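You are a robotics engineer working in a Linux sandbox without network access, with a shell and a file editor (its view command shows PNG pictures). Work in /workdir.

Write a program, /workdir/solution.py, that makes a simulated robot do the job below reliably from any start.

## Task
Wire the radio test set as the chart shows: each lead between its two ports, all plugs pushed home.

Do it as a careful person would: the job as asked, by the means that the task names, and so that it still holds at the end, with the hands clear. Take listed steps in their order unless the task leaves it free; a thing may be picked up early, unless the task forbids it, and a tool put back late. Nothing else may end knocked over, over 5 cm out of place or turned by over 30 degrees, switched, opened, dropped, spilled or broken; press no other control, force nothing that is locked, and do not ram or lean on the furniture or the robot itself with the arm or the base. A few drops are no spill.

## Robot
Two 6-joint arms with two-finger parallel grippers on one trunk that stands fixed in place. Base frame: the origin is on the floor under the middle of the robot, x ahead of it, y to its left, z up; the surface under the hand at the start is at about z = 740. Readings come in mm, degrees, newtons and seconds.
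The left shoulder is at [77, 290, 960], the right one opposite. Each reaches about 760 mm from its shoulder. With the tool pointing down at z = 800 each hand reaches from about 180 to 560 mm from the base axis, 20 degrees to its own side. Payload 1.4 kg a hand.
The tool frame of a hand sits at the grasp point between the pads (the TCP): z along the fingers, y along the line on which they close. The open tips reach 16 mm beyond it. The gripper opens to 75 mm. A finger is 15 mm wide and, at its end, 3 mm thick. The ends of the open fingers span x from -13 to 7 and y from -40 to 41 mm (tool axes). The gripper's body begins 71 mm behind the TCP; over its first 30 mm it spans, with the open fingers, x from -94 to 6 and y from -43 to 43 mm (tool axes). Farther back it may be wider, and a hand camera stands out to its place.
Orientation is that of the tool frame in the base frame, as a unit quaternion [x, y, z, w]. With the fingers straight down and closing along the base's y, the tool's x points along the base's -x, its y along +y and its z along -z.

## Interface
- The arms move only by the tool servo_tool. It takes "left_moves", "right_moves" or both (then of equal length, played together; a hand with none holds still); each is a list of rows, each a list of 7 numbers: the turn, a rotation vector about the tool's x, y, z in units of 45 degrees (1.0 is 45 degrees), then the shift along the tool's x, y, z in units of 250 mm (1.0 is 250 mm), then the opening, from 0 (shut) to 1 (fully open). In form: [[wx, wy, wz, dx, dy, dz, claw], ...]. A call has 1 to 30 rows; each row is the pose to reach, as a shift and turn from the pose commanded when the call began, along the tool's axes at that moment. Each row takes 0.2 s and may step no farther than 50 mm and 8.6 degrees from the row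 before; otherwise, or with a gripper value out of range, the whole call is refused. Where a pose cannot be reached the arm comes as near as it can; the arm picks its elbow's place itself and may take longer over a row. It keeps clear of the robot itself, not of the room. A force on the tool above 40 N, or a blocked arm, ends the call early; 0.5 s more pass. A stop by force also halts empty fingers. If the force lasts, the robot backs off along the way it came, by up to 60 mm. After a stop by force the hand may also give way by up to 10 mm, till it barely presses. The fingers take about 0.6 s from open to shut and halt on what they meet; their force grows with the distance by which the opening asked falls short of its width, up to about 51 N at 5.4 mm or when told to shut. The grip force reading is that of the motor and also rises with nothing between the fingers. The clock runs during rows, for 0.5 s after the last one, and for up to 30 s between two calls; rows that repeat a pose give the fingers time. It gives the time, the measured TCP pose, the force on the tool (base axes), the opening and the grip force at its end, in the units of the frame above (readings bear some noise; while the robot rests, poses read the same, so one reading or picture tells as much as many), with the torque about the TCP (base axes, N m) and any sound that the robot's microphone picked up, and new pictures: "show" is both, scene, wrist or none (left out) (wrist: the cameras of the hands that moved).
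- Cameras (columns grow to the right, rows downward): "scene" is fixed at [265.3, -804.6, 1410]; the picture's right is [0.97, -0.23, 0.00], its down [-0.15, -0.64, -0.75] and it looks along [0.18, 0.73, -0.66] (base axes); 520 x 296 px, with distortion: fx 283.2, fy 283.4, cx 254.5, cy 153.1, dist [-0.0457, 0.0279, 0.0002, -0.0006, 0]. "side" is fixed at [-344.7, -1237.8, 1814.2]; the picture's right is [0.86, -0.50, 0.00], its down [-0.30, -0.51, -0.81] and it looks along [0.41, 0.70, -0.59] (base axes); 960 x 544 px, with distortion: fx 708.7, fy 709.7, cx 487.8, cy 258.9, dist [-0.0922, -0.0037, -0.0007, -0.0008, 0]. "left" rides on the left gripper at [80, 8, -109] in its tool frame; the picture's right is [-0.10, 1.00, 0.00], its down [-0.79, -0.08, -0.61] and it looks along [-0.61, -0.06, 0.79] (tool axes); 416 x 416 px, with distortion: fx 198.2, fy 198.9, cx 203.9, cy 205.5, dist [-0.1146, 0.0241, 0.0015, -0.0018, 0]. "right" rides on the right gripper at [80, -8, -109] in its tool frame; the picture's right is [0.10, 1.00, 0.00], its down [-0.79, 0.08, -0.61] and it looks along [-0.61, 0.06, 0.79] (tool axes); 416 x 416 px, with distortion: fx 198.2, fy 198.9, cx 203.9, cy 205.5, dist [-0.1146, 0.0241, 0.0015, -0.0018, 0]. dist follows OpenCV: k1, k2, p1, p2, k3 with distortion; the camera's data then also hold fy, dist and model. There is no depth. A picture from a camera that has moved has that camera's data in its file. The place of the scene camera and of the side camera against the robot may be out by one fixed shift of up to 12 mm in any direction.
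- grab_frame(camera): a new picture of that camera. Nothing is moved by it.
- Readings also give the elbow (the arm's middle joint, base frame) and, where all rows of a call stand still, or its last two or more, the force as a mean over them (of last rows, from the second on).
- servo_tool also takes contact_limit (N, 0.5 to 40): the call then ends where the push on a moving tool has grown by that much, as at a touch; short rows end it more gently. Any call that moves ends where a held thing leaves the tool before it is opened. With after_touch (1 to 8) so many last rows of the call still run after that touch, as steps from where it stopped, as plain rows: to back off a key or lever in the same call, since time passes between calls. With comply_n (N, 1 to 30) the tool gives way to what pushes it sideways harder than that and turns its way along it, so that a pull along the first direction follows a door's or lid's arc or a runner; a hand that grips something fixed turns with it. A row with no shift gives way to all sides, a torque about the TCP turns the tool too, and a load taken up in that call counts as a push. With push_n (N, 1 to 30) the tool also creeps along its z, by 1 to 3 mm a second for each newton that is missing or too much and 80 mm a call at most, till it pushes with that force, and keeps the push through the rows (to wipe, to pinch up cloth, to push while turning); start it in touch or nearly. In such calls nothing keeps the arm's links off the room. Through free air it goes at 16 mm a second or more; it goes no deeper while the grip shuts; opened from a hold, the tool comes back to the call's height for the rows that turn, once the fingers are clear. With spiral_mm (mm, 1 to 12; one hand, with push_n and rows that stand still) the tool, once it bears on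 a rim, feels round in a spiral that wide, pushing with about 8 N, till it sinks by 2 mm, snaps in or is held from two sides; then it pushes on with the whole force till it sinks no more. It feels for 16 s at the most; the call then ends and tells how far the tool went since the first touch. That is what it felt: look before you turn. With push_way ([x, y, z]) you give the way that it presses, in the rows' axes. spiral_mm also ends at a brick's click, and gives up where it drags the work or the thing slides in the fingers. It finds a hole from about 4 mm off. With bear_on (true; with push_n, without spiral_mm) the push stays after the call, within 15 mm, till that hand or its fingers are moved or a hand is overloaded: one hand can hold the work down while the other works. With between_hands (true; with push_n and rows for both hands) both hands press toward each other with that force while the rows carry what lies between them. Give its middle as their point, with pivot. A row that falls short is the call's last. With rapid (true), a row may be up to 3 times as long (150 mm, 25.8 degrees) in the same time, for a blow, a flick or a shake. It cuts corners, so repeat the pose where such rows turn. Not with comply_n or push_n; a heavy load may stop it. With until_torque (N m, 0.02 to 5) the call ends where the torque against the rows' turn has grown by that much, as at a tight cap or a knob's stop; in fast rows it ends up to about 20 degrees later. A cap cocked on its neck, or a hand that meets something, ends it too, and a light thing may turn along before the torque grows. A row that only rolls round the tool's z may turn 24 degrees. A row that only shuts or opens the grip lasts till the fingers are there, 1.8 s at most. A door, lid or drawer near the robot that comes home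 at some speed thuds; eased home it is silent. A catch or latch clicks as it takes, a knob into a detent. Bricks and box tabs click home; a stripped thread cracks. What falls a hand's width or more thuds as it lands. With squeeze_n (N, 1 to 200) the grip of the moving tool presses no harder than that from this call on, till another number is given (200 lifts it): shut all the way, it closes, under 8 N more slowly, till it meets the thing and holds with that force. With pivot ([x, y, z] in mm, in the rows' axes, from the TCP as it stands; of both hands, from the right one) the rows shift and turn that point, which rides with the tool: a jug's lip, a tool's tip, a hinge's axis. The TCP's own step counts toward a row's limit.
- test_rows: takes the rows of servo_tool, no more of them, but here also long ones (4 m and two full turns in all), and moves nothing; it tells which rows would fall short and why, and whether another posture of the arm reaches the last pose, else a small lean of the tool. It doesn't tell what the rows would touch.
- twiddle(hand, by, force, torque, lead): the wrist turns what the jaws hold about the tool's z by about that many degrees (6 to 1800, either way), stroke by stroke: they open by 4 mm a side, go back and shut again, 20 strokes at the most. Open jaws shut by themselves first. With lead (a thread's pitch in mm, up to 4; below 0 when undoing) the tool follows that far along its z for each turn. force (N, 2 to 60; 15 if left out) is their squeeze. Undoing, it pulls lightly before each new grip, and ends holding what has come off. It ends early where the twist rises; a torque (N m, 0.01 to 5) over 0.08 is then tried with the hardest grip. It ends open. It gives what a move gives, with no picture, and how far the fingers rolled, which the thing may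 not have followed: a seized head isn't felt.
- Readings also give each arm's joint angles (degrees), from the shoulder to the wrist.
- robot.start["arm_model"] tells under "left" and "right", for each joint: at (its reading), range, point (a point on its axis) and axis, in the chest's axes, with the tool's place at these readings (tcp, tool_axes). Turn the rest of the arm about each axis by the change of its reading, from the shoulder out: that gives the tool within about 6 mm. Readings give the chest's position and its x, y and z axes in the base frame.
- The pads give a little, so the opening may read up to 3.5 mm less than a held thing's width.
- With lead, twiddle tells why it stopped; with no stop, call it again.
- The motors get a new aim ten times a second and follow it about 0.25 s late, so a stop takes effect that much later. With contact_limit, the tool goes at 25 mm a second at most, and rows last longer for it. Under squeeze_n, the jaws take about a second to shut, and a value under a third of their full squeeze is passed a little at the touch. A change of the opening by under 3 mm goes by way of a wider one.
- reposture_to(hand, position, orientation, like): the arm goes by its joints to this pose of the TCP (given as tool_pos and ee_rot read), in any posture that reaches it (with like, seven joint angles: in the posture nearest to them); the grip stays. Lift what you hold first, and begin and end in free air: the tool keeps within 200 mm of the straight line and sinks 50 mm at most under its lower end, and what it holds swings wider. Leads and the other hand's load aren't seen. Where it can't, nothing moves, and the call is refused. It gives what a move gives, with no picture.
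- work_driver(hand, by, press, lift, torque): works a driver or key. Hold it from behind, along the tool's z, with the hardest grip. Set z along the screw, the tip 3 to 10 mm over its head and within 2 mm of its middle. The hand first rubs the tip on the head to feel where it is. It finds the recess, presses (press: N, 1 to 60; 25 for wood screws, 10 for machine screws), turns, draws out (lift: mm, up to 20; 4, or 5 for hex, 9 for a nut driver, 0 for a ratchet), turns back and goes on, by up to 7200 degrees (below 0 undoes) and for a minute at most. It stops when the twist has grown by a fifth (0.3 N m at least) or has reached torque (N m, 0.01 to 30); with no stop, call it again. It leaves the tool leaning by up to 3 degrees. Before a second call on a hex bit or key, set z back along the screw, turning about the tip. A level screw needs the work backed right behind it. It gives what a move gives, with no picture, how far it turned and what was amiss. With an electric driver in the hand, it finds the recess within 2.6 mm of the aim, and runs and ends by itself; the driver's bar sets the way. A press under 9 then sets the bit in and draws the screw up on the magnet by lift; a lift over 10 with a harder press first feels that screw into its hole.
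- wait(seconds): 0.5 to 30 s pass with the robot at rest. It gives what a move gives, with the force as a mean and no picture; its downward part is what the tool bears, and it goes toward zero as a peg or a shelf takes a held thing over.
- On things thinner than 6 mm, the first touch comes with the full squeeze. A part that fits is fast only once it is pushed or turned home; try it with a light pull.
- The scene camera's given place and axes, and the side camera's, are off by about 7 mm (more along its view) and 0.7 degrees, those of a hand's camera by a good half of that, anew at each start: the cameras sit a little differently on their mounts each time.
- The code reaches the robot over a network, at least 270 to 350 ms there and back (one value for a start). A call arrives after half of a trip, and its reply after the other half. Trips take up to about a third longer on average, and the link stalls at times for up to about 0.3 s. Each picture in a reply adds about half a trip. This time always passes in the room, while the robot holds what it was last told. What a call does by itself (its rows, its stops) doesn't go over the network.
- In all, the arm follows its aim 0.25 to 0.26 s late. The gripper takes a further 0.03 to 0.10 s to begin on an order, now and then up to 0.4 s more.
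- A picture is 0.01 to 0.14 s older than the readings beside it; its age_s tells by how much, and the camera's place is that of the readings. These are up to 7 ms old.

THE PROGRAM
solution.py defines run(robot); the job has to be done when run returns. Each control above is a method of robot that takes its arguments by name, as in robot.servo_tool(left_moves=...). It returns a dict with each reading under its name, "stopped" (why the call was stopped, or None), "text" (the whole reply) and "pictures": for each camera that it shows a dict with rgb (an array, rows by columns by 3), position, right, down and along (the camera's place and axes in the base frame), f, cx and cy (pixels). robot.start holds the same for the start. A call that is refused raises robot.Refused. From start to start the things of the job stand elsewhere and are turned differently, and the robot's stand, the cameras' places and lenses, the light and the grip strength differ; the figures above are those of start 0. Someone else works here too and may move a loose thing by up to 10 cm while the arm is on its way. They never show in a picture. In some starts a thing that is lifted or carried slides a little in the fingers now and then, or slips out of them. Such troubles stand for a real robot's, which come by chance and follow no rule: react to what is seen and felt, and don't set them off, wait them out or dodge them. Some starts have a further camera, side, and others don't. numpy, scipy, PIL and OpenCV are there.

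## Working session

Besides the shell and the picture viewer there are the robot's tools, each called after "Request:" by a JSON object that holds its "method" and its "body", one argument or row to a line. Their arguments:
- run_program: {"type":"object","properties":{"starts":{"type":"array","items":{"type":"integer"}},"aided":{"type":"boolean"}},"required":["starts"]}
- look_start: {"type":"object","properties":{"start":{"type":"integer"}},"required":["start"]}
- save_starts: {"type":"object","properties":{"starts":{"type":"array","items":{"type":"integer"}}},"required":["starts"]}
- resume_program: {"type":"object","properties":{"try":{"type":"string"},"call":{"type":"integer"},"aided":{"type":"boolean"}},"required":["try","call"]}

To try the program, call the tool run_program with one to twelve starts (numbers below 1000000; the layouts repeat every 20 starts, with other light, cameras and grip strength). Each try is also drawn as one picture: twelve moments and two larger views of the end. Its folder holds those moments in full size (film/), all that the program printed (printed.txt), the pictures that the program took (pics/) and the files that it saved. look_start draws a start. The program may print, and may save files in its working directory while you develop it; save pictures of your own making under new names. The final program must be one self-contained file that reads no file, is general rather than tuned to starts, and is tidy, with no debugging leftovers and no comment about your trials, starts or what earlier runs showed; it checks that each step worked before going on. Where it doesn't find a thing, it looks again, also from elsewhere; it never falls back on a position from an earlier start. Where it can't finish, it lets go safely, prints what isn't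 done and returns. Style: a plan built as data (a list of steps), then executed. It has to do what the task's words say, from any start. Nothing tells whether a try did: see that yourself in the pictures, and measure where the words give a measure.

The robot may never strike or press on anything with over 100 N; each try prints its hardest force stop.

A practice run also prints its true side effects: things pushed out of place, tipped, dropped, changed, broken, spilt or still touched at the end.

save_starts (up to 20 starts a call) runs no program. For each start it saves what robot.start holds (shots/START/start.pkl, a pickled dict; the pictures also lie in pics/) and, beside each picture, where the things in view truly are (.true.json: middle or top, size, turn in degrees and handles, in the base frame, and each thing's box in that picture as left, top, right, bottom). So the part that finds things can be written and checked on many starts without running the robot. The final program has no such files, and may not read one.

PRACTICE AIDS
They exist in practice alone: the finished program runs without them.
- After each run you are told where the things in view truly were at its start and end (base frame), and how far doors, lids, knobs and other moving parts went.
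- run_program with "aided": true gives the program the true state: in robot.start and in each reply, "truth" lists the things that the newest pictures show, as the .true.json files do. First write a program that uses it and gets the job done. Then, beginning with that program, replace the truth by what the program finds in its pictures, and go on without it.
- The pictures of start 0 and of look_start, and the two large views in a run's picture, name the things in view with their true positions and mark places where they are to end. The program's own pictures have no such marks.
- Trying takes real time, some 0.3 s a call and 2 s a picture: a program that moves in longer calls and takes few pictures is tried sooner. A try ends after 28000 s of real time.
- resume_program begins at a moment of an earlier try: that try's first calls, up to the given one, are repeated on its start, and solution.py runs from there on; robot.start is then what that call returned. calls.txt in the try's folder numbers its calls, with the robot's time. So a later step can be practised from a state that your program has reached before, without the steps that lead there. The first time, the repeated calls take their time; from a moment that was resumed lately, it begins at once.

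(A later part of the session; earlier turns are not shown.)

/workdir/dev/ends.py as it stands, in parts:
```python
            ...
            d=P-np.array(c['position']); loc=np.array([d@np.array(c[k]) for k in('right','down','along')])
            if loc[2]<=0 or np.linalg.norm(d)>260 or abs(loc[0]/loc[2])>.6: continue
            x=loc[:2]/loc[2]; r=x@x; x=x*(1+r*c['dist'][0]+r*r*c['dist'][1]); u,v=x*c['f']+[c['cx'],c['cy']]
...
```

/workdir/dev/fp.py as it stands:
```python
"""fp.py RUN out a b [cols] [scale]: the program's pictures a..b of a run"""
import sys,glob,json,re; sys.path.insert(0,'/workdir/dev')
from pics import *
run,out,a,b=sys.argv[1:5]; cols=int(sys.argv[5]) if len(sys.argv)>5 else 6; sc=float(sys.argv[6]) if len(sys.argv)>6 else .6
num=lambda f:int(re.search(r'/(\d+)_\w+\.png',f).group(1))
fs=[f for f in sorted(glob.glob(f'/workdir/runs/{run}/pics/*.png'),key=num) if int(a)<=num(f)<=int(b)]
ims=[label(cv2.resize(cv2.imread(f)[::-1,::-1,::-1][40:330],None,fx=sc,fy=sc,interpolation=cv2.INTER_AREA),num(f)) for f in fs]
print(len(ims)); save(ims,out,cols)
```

Request:
{"method": "run_program", "body": {
  "starts": [110,111,112,113,114,115,116,117,118,119]
}}

```text
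start 110: the program ran to its end; ended at 1061 s after 371 calls; force stops 0; side effects: none; picture: runs/034_start110/film.png
truly, at the start (base frame, mm): yellow lead middle [376.0, 139.0, 743.0]; yellow plug middle [477.0, 202.0, 747.0], turned -79.0 degrees; yellow plug middle [494.0, 118.0, 747.0], turned -79.0 degrees; red lead middle [361.0, -44.0, 743.0]; red plug middle [453.0, 12.0, 747.0], turned -69.0 degrees; red plug middle [484.0, -68.0, 747.0], turned -69.0 degrees; blue lead middle [261.0, 136.0, 744.0]; blue plug middle [331.0, 232.0, 747.0], turned -57.0 degrees; blue plug middle [377.0, 157.0, 747.0], turned -58.0 degrees; orange lead middle [316.0, -461.0, 743.0]; orange plug middle [430.0, -431.0, 747.0], turned -97.0 degrees; orange plug middle [420.0, -517.0, 747.0], turned -97.0 degrees; white lead middle [310.0, -140.0, 743.0]; white plug middle [423.0, -107.0, 747.0], turned -96.0 degrees; white plug middle [415.0, -193.0, 747.0], turned -96.0 degrees; black lead middle [307.0, -340.0, 743.0]
truly, at the end (base frame, mm): yellow lead middle [423.0, 172.0, 753.0]; yellow plug middle [517.0, 295.0, 770.0], turned -89.0 degrees; yellow plug middle [517.0, 50.0, 770.0], turned -90.0 degrees; red lead middle [422.0, 121.0, 757.0]; red plug middle [515.0, 240.0, 769.0], turned -90.0 degrees; red plug middle [515.0, -3.0, 771.0], turned -88.0 degrees; blue lead middle [422.0, 60.0, 755.0]; blue plug middle [515.0, 185.0, 770.0], turned -90.0 degrees; blue plug middle [515.0, -54.0, 770.0], turned -89.0 degrees; orange lead middle [421.0, -226.0, 756.0]; orange plug middle [515.0, -106.0, 770.0], turned -90.0 degrees; orange plug middle [515.0, -345.0, 770.0], turned -90.0 degrees; white lead middle [422.0, -279.0, 754.0];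 white plug middle [515.0, -158.0, 770.0], turned -90.0 degrees; white plug middle [515.0, -400.0, 770.0], turned -91.0 degrees; black lead middle [423.0, -332.0, 753.0]
All six leads are plugged in.

start 111: the program ran to its end; ended at 728 s after 253 calls; force stops 0; side effects: none; picture: runs/034_start111/film.png
truly, at the start (base frame, mm): yellow lead middle [352.0, -20.0, 745.0]; yellow plug middle [444.0, 57.0, 747.0], turned -71.0 degrees; yellow plug middle [473.0, -26.0, 747.0], turned -73.0 degrees; red lead middle [333.0, -41.0, 745.0]; red plug middle [456.0, 7.0, 747.0], turned -83.0 degrees; red plug middle [429.0, -78.0, 747.0], turned -84.0 degrees; blue lead middle [370.0, 277.0, 743.0]; blue plug middle [478.0, 324.0, 747.0], turned -88.0 degrees; blue plug middle [481.0, 238.0, 747.0], turned -88.0 degrees; orange lead middle [314.0, -441.0, 743.0]; orange plug middle [431.0, -426.0, 747.0], turned -104.0 degrees; orange plug middle [410.0, -509.0, 747.0], turned -104.0 degrees; white lead middle [319.0, -123.0, 743.0]; white plug middle [437.0, -127.0, 747.0], turned -113.0 degrees; white plug middle [403.0, -206.0, 747.0], turned -114.0 degrees; black lead middle [340.0, -318.0, 743.0]
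truly, at the end (base frame, mm): yellow lead middle [423.0, 173.0, 754.0]; yellow plug middle [518.0, 295.0, 770.0], turned -90.0 degrees; yellow plug middle [518.0, 50.0, 770.0], turned -90.0 degrees; red lead middle [422.0, 115.0, 757.0]; red plug middle [515.0, 240.0, 770.0], turned -90.0 degrees; red plug middle [515.0, -2.0, 770.0], turned -92.0 degrees; blue lead middle [421.0, 72.0, 754.0]; blue plug middle [515.0, 185.0, 770.0], turned -90.0 degrees; blue plug middle [515.0, -53.0, 770.0], turned -94.0 degrees; orange lead middle [425.0, -247.0, 757.0]; orange plug middle [514.0, -108.0, 770.0], turned -84.0 degrees; orange plug middle [515.0, -345.0, 770.0], turned -89.0 degrees; white lead middle [422.0, -279.0, 754.0]; white plug middle [515.0, -158.0, 770.0], turned -90.0 degrees; white plug middle [515.0, -400.0, 770.0], turned -90.0 degrees; black lead middle [428.0, -316.0, 755.0]
All six leads are plugged in.

start 112: the program ran to its end; ended at 5093 s after 1681 calls; force stops 1, the hardest at 40 N; side effects: none; picture: runs/034_start112/film.png
truly, at the start (base frame, mm): yellow lead middle [288.0, 79.0, 743.0]; yellow plug middle [379.0, 156.0, 747.0], turned -71.0 degrees; yellow plug middle [408.0, 75.0, 747.0], turned -71.0 degrees; red lead middle [264.0, -44.0, 744.0]; red plug middle [348.0, 41.0, 747.0], turned -65.0 degrees; red plug middle [379.0, -39.0, 747.0], turned -67.0 degrees; blue lead middle [260.0, 259.0, 743.0]; blue plug middle [348.0, 337.0, 747.0], turned -70.0 degrees; blue plug middle [377.0, 256.0, 747.0], turned -70.0 degrees; orange lead middle [242.0, -294.0, 744.0]; orange plug middle [359.0, -302.0, 747.0], turned -115.0 degrees; orange plug middle [323.0, -380.0, 747.0], turned -115.0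 degrees; white lead middle [307.0, -126.0, 744.0]; white plug middle [419.0, -97.0, 747.0], turned -96.0 degrees; white plug middle [413.0, -182.0, 747.0], turned -97.0 degrees; black lead middle [242.0, -211.0, 745.0]
truly, at the end (base frame, mm): yellow lead middle [373.0, 171.0, 753.0]; yellow plug middle [468.0, 295.0, 770.0], turned -89.0 degrees; yellow plug middle [467.0, 50.0, 770.0], turned -91.0 degrees; red lead middle [382.0, 104.0, 763.0]; red plug middle [465.0, 239.0, 770.0], turned -87.0 degrees; red plug middle [465.0, -2.0, 770.0], turned -90.0 degrees; blue lead middle [374.0, 60.0, 754.0]; blue plug middle [465.0, 185.0, 769.0], turned -91.0 degrees; blue plug middle [465.0, -54.0, 769.0], turned -91.0 degrees; orange lead middle [375.0, -235.0, 752.0]; orange plug middle [465.0, -106.0, 770.0], turned -90.0 degrees; orange plug middle [464.0, -345.0, 769.0], turned -91.0 degrees; white lead middle [367.0, -276.0, 755.0]; white plug middle [325.0, -174.0, 748.0], turned 51.0 degrees; white plug middle [464.0, -400.0, 770.0], turned -92.0 degrees; black lead middle [375.0, -339.0, 756.0]
Not done: the white lead is not in the switch's port D.
Not done: the plug in the switch's port C was last seen standing out.

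start 113: the program ran to its end; ended at 802 s after 287 calls; force stops 1, the hardest at 40 N; side effects: none; picture: runs/034_start113/film.png
truly, at the start (base frame, mm): yellow lead middle [297.0, 270.0, 743.0]; yellow plug middle [417.0, 280.0, 747.0], turned -106.0 degrees; yellow plug middle [393.0, 197.0, 747.0], turned -106.0 degrees; red lead middle [258.0, 126.0, 743.0]; red plug middle [378.0, 137.0, 747.0], turned -104.0 degrees; red plug middle [351.0, 60.0, 747.0], turned -105.0 degrees; blue lead middle [280.0, 405.0, 743.0]; blue plug middle [397.0, 418.0, 747.0], turned -105.0 degrees; blue plug middle [374.0, 335.0, 747.0], turned -105.0 degrees; orange lead middle [279.0, -220.0, 743.0]; orange plug middle [395.0, -201.0, 747.0], turned -102.0 degrees; orange plug middle [376.0, -286.0, 747.0], turned -102.0 degrees; white lead middle [276.0, 10.0, 743.0]; white plug middle [394.0, 1.0, 747.0], turned -118.0 degrees; white plug middle [354.0, -75.0, 747.0], turned -116.0 degrees; black lead middle [344.0, -111.0, 743.0]
truly, at the end (base frame, mm): yellow lead middle [379.0, 255.0, 756.0]; yellow plug middle [467.0, 395.0, 770.0], turned -89.0 degrees; yellow plug middle [467.0, 150.0, 770.0], turned -90.0 degrees; red lead middle [372.0, 212.0, 756.0]; red plug middle [465.0, 340.0, 770.0], turned -90.0 degrees; red plug middle [465.0, 98.0, 770.0], turned -90.0 degrees; blue lead middle [385.0, 190.0, 759.0]; blue plug middle [465.0, 285.0, 770.0], turned -93.0 degrees; blue plug middle [465.0, 46.0, 770.0], turned -91.0 degrees; orange lead middle [372.0, -131.0, 754.0]; orange plug middle [465.0, -6.0, 770.0], turned -89.0 degrees; orange plug middle [465.0, -245.0, 770.0], turned -90.0 degrees; white lead middle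 [398.0, -170.0, 766.0]; white plug middle [465.0, -300.0, 770.0], turned -90.0 degrees; white plug middle [465.0, -58.0, 770.0], turned -90.0 degrees; black lead middle [373.0, -228.0, 753.0]
All six leads are plugged in.

start 114: the program ran to its end; ended at 718 s after 255 calls; force stops 0; side effects: none; picture: runs/034_start114/film.png
truly, at the start (base frame, mm): yellow lead middle [308.0, 149.0, 744.0]; yellow plug middle [410.0, 218.0, 747.0], turned -76.0 degrees; yellow plug middle [424.0, 133.0, 747.0], turned -78.0 degrees; red lead middle [288.0, 84.0, 743.0]; red plug middle [406.0, 93.0, 747.0], turned -105.0 degrees; red plug middle [380.0, 11.0, 747.0], turned -108.0 degrees; blue lead middle [284.0, 362.0, 743.0]; blue plug middle [394.0, 404.0, 747.0], turned -91.0 degrees; blue plug middle [393.0, 318.0, 747.0], turned -91.0 degrees; orange lead middle [370.0, -515.0, 743.0]; orange plug middle [443.0, -423.0, 747.0], turned -59.0 degrees; orange plug middle [486.0, -497.0, 747.0], turned -59.0 degrees; white lead middle [283.0, -66.0, 743.0]; white plug middle [398.0, -93.0, 747.0], turned -125.0 degrees; white plug middle [349.0, -163.0, 747.0], turned -125.0 degrees; black lead middle [297.0, -335.0, 743.0]
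truly, at the end (base frame, mm): yellow lead middle [378.0, 206.0, 757.0]; yellow plug middle [468.0, 345.0, 770.0], turned -90.0 degrees; yellow plug middle [468.0, 100.0, 770.0], turned -90.0 degrees; red lead middle [373.0, 176.0, 754.0]; red plug middle [465.0, 290.0, 770.0], turned -89.0 degrees; red plug middle [465.0, 48.0, 770.0], turned -91.0 degrees; blue lead middle [374.0, 126.0, 756.0]; blue plug middle [465.0, 235.0, 770.0], turned -90.0 degrees; blue plug middle [465.0, -4.0, 770.0], turned -91.0 degrees; orange lead middle [372.0, -175.0, 754.0]; orange plug middle [465.0, -56.0, 770.0], turned -90.0 degrees; orange plug middle [465.0, -295.0, 770.0], turned -90.0 degrees; white lead middle [371.0, -229.0, 757.0]; white plug middle [465.0, -108.0, 770.0], turned -90.0 degrees; white plug middle [465.0, -350.0, 770.0], turned -90.0 degrees; black lead middle [373.0, -283.0, 755.0]
All six leads are plugged in.

start 115: the program ran to its end; ended at 1854 s after 617 calls; force stops 0; side effects: none; picture: runs/034_start115/film.png
truly, at the start (base frame, mm): yellow lead middle [375.0, 143.0, 743.0]; yellow plug middle [495.0, 139.0, 747.0], turned -113.0 degrees; yellow plug middle [461.0, 60.0, 747.0], turned -111.0 degrees; red lead middle [331.0, -133.0, 743.0]; red plug middle [408.0, -44.0, 747.0], turned -62.0 degrees; red plug middle [448.0, -120.0, 747.0], turned -62.0 degrees; blue lead middle [322.0, 161.0, 745.0]; blue plug middle [433.0, 201.0, 747.0], turned -87.0 degrees; blue plug middle [431.0, 123.0, 747.0], turned -90.0 degrees; orange lead middle [305.0, -515.0, 743.0]; orange plug middle [415.0, -475.0, 747.0], turned -91.0 degrees; orange plug middle [413.0, -561.0, 747.0], turned -91.0 degrees; white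 lead middle [381.0, -264.0, 744.0]; white plug middle [479.0, -201.0, 747.0], turned -77.0 degrees; white plug middle [498.0, -284.0, 747.0], turned -80.0 degrees; black lead middle [365.0, -351.0, 744.0]
truly, at the end (base frame, mm): yellow lead middle [423.0, 72.0, 754.0]; yellow plug middle [517.0, 195.0, 770.0], turned -89.0 degrees; yellow plug middle [517.0, -50.0, 770.0], turned -90.0 degrees; red lead middle [422.0, 19.0, 757.0]; red plug middle [515.0, 140.0, 770.0], turned -90.0 degrees; red plug middle [515.0, -102.0, 770.0], turned -90.0 degrees; blue lead middle [424.0, -44.0, 755.0]; blue plug middle [515.0, 85.0, 770.0], turned -90.0 degrees; blue plug middle [515.0, -154.0, 770.0], turned -91.0 degrees; orange lead middle [421.0, -326.0, 755.0]; orange plug middle [515.0, -206.0, 770.0], turned -89.0 degrees; orange plug middle [515.0, -445.0, 770.0], turned -91.0 degrees; white lead middle [425.0, -373.0, 754.0]; white plug middle [515.0, -258.0, 770.0], turned -89.0 degrees; white plug middle [515.0, -500.0, 770.0], turned -91.0 degrees; black lead middle [439.0, -432.0, 768.0]
All six leads are plugged in.

start 116: the program ran to its end; ended at 994 s after 354 calls; force stops 0; side effects: none; picture: runs/034_start116/film.png
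truly, at the start (base frame, mm): yellow lead middle [406.0, 173.0, 743.0]; yellow plug middle [503.0, 242.0, 747.0], turned -76.0 degrees; yellow plug middle [526.0, 158.0, 747.0], turned -76.0 degrees; red lead middle [347.0, -73.0, 743.0]; red plug middle [452.0, -21.0, 747.0], turned -85.0 degrees; red plug middle [460.0, -107.0, 747.0], turned -86.0 degrees; blue lead middle [326.0, 346.0, 743.0]; blue plug middle [430.0, 400.0, 747.0], turned -84.0 degrees; blue plug middle [439.0, 314.0, 747.0], turned -84.0 degrees; orange lead middle [429.0, -517.0, 743.0]; orange plug middle [505.0, -427.0, 747.0], turned -61.0 degrees; orange plug middle [546.0, -503.0, 747.0], turned -61.0 degrees; white lead middle [367.0, -100.0, 744.0]; white plug middle [479.0, -59.0, 747.0], turned -92.0 degrees; white plug middle [473.0, -145.0, 747.0], turned -91.0 degrees; black lead middle [246.0, -177.0, 744.0]
truly, at the end (base frame, mm): yellow lead middle [424.0, 217.0, 754.0]; yellow plug middle [518.0, 345.0, 770.0], turned -90.0 degrees; yellow plug middle [517.0, 100.0, 770.0], turned -90.0 degrees; red lead middle [423.0, 168.0, 753.0]; red plug middle [515.0, 290.0, 770.0], turned -89.0 degrees; red plug middle [515.0, 48.0, 770.0], turned -89.0 degrees; blue lead middle [421.0, 115.0, 755.0]; blue plug middle [515.0, 235.0, 770.0], turned -90.0 degrees; blue plug middle [515.0, -4.0, 770.0], turned -91.0 degrees; orange lead middle [421.0, -176.0, 756.0]; orange plug middle [515.0, -56.0, 770.0], turned -90.0 degrees; orange plug middle [515.0, -295.0, 770.0], turned -90.0 degrees; white lead middle [423.0, -224.0, 753.0]; white plug middle [515.0, -108.0, 770.0], turned -90.0 degrees; white plug middle [515.0, -350.0, 769.0], turned -90.0 degrees; black lead middle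 [423.0, -281.0, 753.0]
All six leads are plugged in.

start 117: the program ran to its end; ended at 1303 s after 455 calls; force stops 0; side effects: none; picture: runs/034_start117/film.png
truly, at the start (base frame, mm): yellow lead middle [311.0, -42.0, 744.0]; yellow plug middle [397.0, 42.0, 747.0], turned -67.0 degrees; yellow plug middle [431.0, -37.0, 747.0], turned -67.0 degrees; red lead middle [266.0, -103.0, 743.0]; red plug middle [348.0, -16.0, 747.0], turned -65.0 degrees; red plug middle [382.0, -95.0, 747.0], turned -66.0 degrees; blue lead middle [242.0, 212.0, 743.0]; blue plug middle [333.0, 286.0, 747.0], turned -72.0 degrees; blue plug middle [359.0, 204.0, 747.0], turned -72.0 degrees; orange lead middle [327.0, -589.0, 743.0]; orange plug middle [417.0, -513.0, 747.0], turned -71.0 degrees; orange plug middle [444.0, -595.0, 747.0], turned -71.0 degrees; white lead middle [249.0, -197.0, 745.0]; white plug middle [357.0, -161.0, 747.0], turned -95.0 degrees; white plug middle [358.0, -251.0, 747.0], turned -96.0 degrees; black lead middle [343.0, -271.0, 743.0]
truly, at the end (base frame, mm): yellow lead middle [378.0, 125.0, 762.0]; yellow plug middle [467.0, 245.0, 769.0], turned -90.0 degrees; yellow plug middle [467.0, 0.0, 770.0], turned -92.0 degrees; red lead middle [373.0, 77.0, 754.0]; red plug middle [465.0, 190.0, 770.0], turned -91.0 degrees; red plug middle [465.0, -51.0, 770.0], turned -94.0 degrees; blue lead middle [376.0, 29.0, 756.0]; blue plug middle [465.0, 135.0, 770.0], turned -92.0 degrees; blue plug middle [465.0, -104.0, 770.0], turned -90.0 degrees; orange lead middle [373.0, -282.0, 753.0]; orange plug middle [465.0, -156.0, 770.0], turned -89.0 degrees; orange plug middle [465.0, -395.0, 770.0], turned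 -90.0 degrees; white lead middle [391.0, -353.0, 757.0]; white plug middle [465.0, -208.0, 770.0], turned -89.0 degrees; white plug middle [465.0, -450.0, 770.0], turned -90.0 degrees; black lead middle [376.0, -368.0, 757.0]
All six leads are plugged in.

start 118: the program ran to its end; ended at 811 s after 290 calls; force stops 0; side effects: none; picture: runs/034_start118/film.png
truly, at the start (base frame, mm): yellow lead middle [333.0, 99.0, 743.0]; yellow plug middle [425.0, 175.0, 747.0], turned -72.0 degrees; yellow plug middle [453.0, 93.0, 747.0], turned -72.0 degrees; red lead middle [342.0, -24.0, 743.0]; red plug middle [445.0, 33.0, 747.0], turned -83.0 degrees; red plug middle [456.0, -52.0, 747.0], turned -83.0 degrees; blue lead middle [333.0, 332.0, 743.0]; blue plug middle [447.0, 301.0, 747.0], turned -126.0 degrees; blue plug middle [396.0, 232.0, 747.0], turned -126.0 degrees; orange lead middle [264.0, -430.0, 743.0]; orange plug middle [378.0, -403.0, 747.0], turned -98.0 degrees; orange plug middle [366.0, -488.0, 747.0], turned -98.0 degrees; white lead middle [332.0, -147.0, 743.0]; white plug middle [437.0, -94.0, 747.0], turned -84.0 degrees; white plug middle [445.0, -179.0, 747.0], turned -84.0 degrees; black lead middle [345.0, -298.0, 743.0]
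truly, at the end (base frame, mm): yellow lead middle [423.0, 170.0, 754.0]; yellow plug middle [518.0, 295.0, 770.0], turned -90.0 degrees; yellow plug middle [517.0, 50.0, 770.0], turned -90.0 degrees; red lead middle [421.0, 122.0, 756.0]; red plug middle [515.0, 240.0, 770.0], turned -89.0 degrees; red plug middle [515.0, -1.0, 770.0], turned -93.0 degrees; blue lead middle [420.0, 68.0, 758.0]; blue plug middle [515.0, 185.0, 770.0], turned -90.0 degrees; blue plug middle [515.0, -53.0, 770.0], turned -94.0 degrees; orange lead middle [421.0, -229.0, 755.0]; orange plug middle [515.0, -106.0, 770.0], turned -90.0 degrees; orange plug middle [515.0, -345.0, 770.0], turned -90.0 degrees; white lead middle [422.0, -278.0, 754.0]; white plug middle [515.0, -158.0, 770.0], turned -90.0 degrees; white plug middle [515.0, -400.0, 770.0], turned -90.0 degrees; black lead middle [423.0, -325.0, 754.0]
All six leads are plugged in.

start 119: the program ran to its end; ended at 665 s after 227 calls; force stops 1, the hardest at 46 N; side effects: none; picture: runs/034_start119/film.png
truly, at the start (base frame, mm): yellow lead middle [331.0, 64.0, 745.0]; yellow plug middle [445.0, 100.0, 747.0], turned -94.0 degrees; yellow plug middle [441.0, 14.0, 747.0], turned -93.0 degrees; red lead middle [321.0, -156.0, 743.0]; red plug middle [419.0, -90.0, 747.0], turned -78.0 degrees; red plug middle [436.0, -175.0, 747.0], turned -77.0 degrees; blue lead middle [326.0, 151.0, 743.0]; blue plug middle [393.0, 247.0, 747.0], turned -57.0 degrees; blue plug middle [441.0, 176.0, 747.0], turned -57.0 degrees; orange lead middle [382.0, -619.0, 743.0]; orange plug middle [485.0, -562.0, 747.0], turned -82.0 degrees; orange plug middle [496.0, -648.0, 747.0], turned -82.0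 degrees; white lead middle [339.0, -237.0, 744.0]; white plug middle [454.0, -215.0, 747.0], turned -100.0 degrees; white plug middle [438.0, -300.0, 747.0], turned -101.0 degrees; black lead middle [318.0, -414.0, 743.0]
truly, at the end (base frame, mm): yellow lead middle [423.0, 71.0, 754.0]; yellow plug middle [518.0, 195.0, 770.0], turned -90.0 degrees; yellow plug middle [517.0, -50.0, 770.0], turned -90.0 degrees; red lead middle [423.0, 21.0, 754.0]; red plug middle [515.0, 139.0, 770.0], turned -89.0 degrees; red plug middle [515.0, -102.0, 770.0], turned -90.0 degrees; blue lead middle [421.0, -36.0, 755.0]; blue plug middle [515.0, 85.0, 770.0], turned -89.0 degrees; blue plug middle [515.0, -154.0, 770.0], turned -90.0 degrees; orange lead middle [421.0, -327.0, 754.0]; orange plug middle [515.0, -206.0, 770.0], turned -89.0 degrees; orange plug middle [515.0, -445.0, 770.0], turned -89.0 degrees; white lead middle [425.0, -370.0, 756.0]; white plug middle [515.0, -258.0, 770.0], turned -90.0 degrees; white plug middle [515.0, -500.0, 770.0], turned -91.0 degrees; black lead middle [437.0, -419.0, 763.0]
All six leads are plugged in.
```

```bash
cd /workdir; cmp solution.py v/final_v9.py && cmp solution.py runs/034_start119/solution.py && echo same; sed -i 's/np.linalg.norm(d)>260 or abs(loc\[0\]\/loc\[2\])>.6/np.linalg.norm(d)>270 or abs(loc[0]\/loc[2])>.95/' dev/ends.py
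python dev/ends.py 034 ends 110:525:-106 111:525:-106 113:475:-6 114:475:-56 115:525:-206 116:525:-56 117:475:-156 118:525:-106 119:525:-206 111:525:-2; ls runs/034_start112/pics/*.png | sed 's/.*\///; s/_.*//' | sort -n | tail -1; python dev/fp.py 034_start112 a 20 480 9 .4
```

```text
same
1755
107
```

View /workdir/v/ends.png

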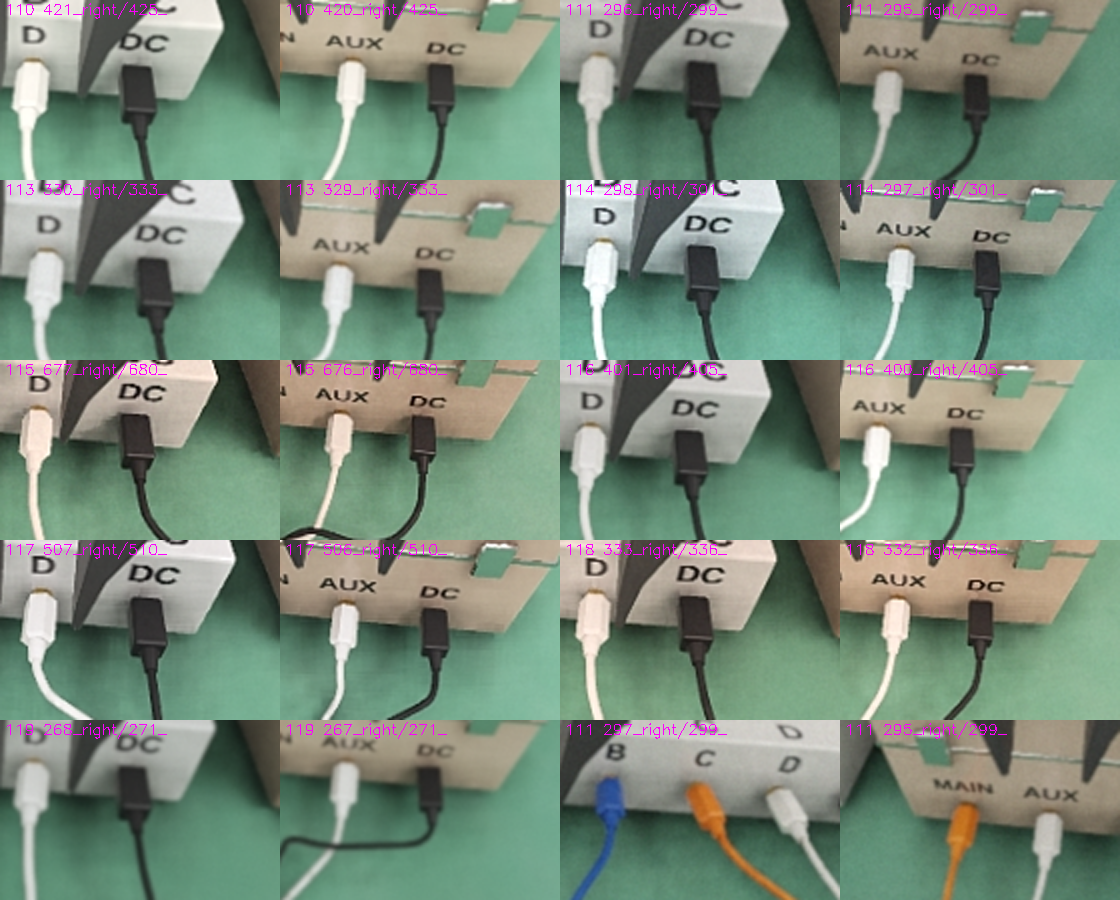

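View /workdir/runs/034_start112/film.png

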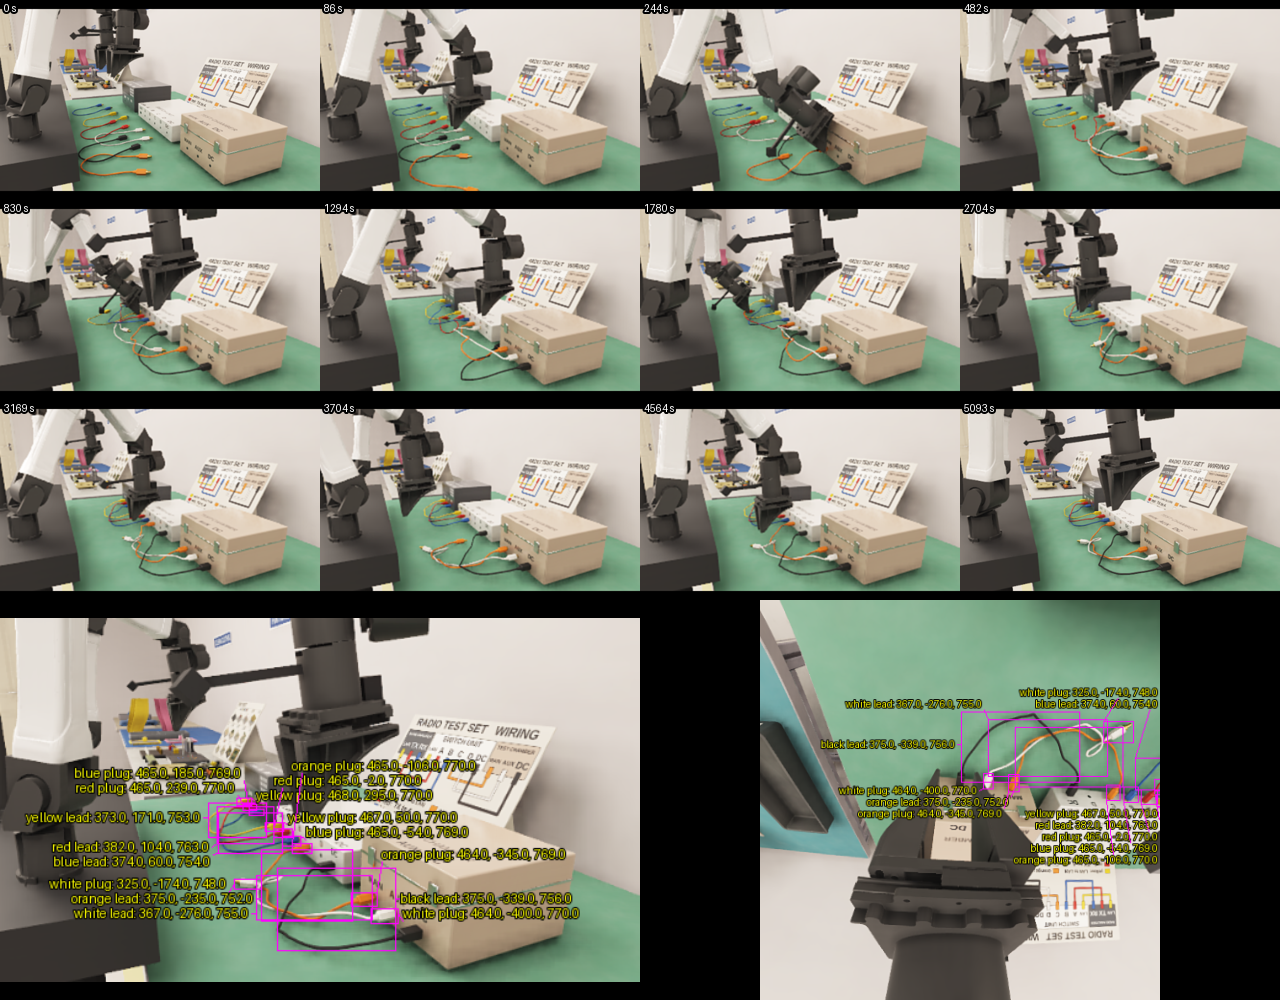

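View /workdir/v/a.png

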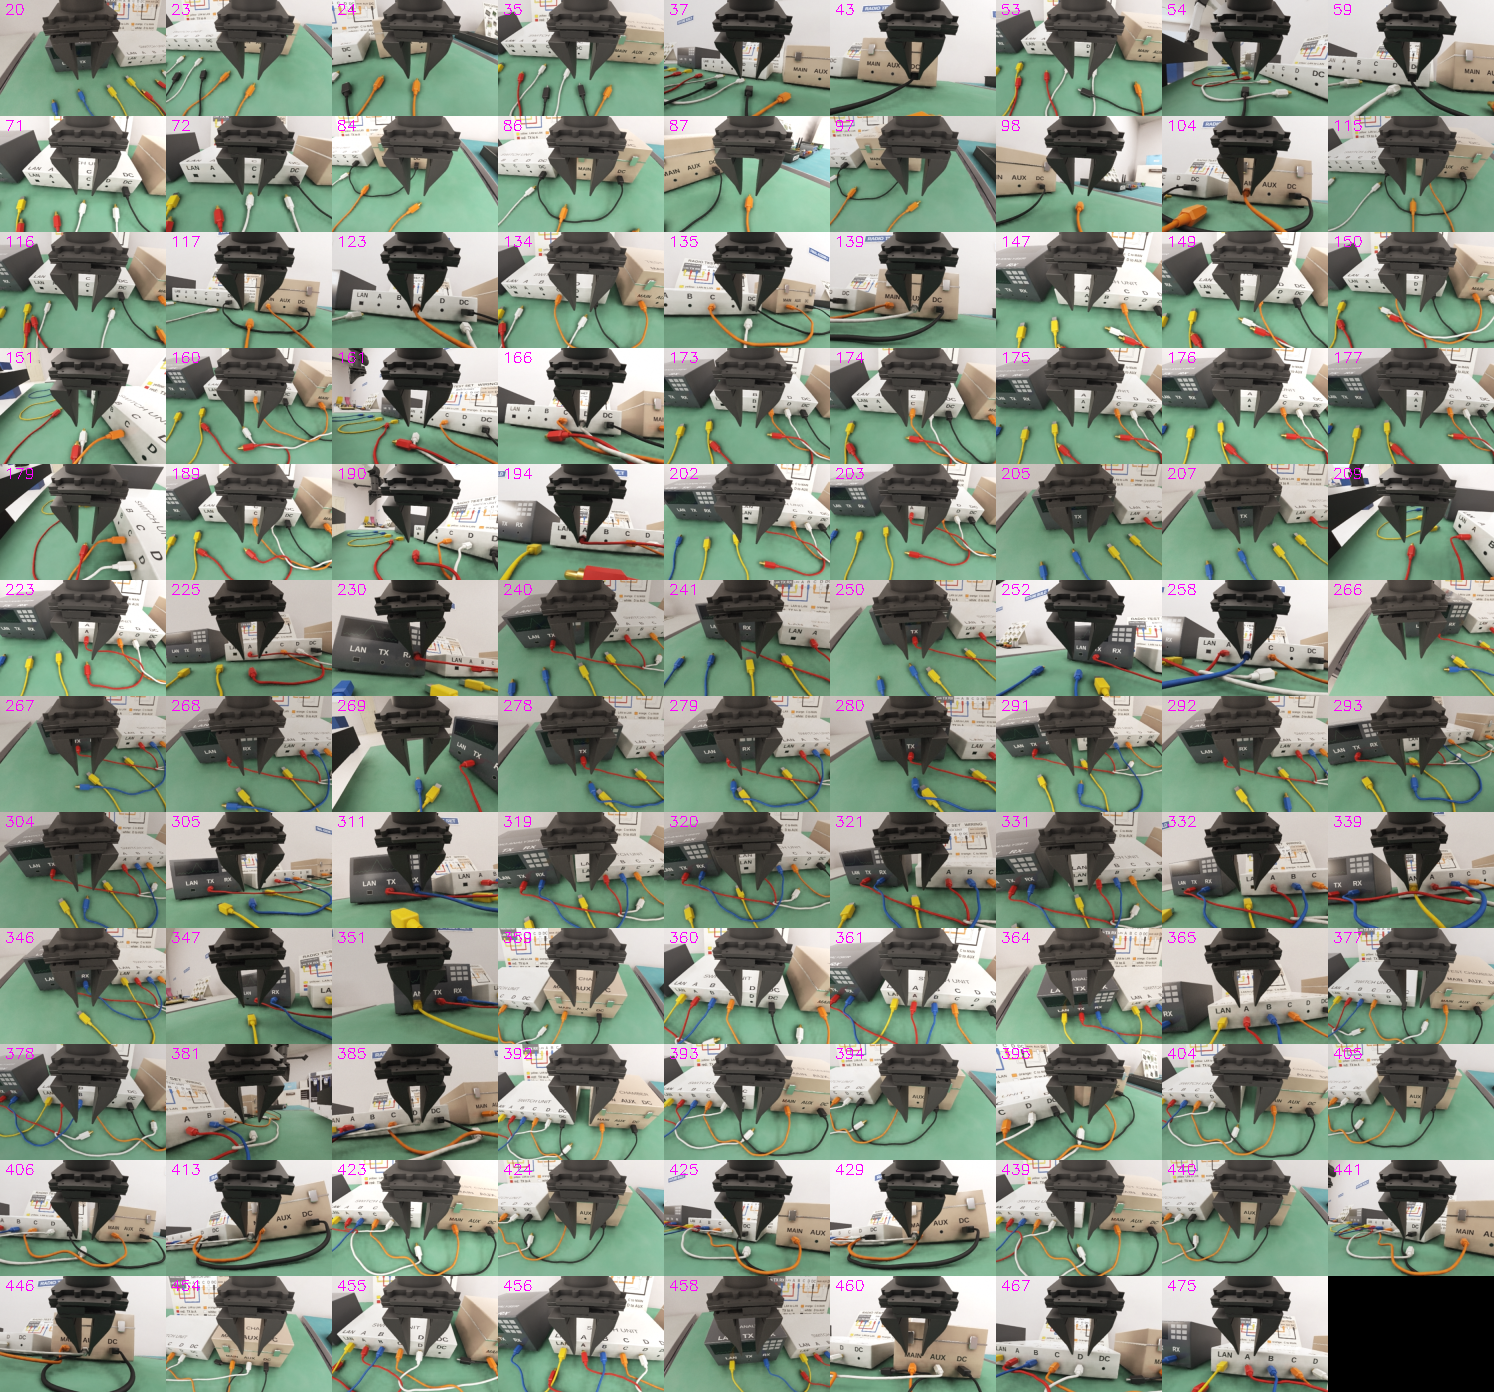

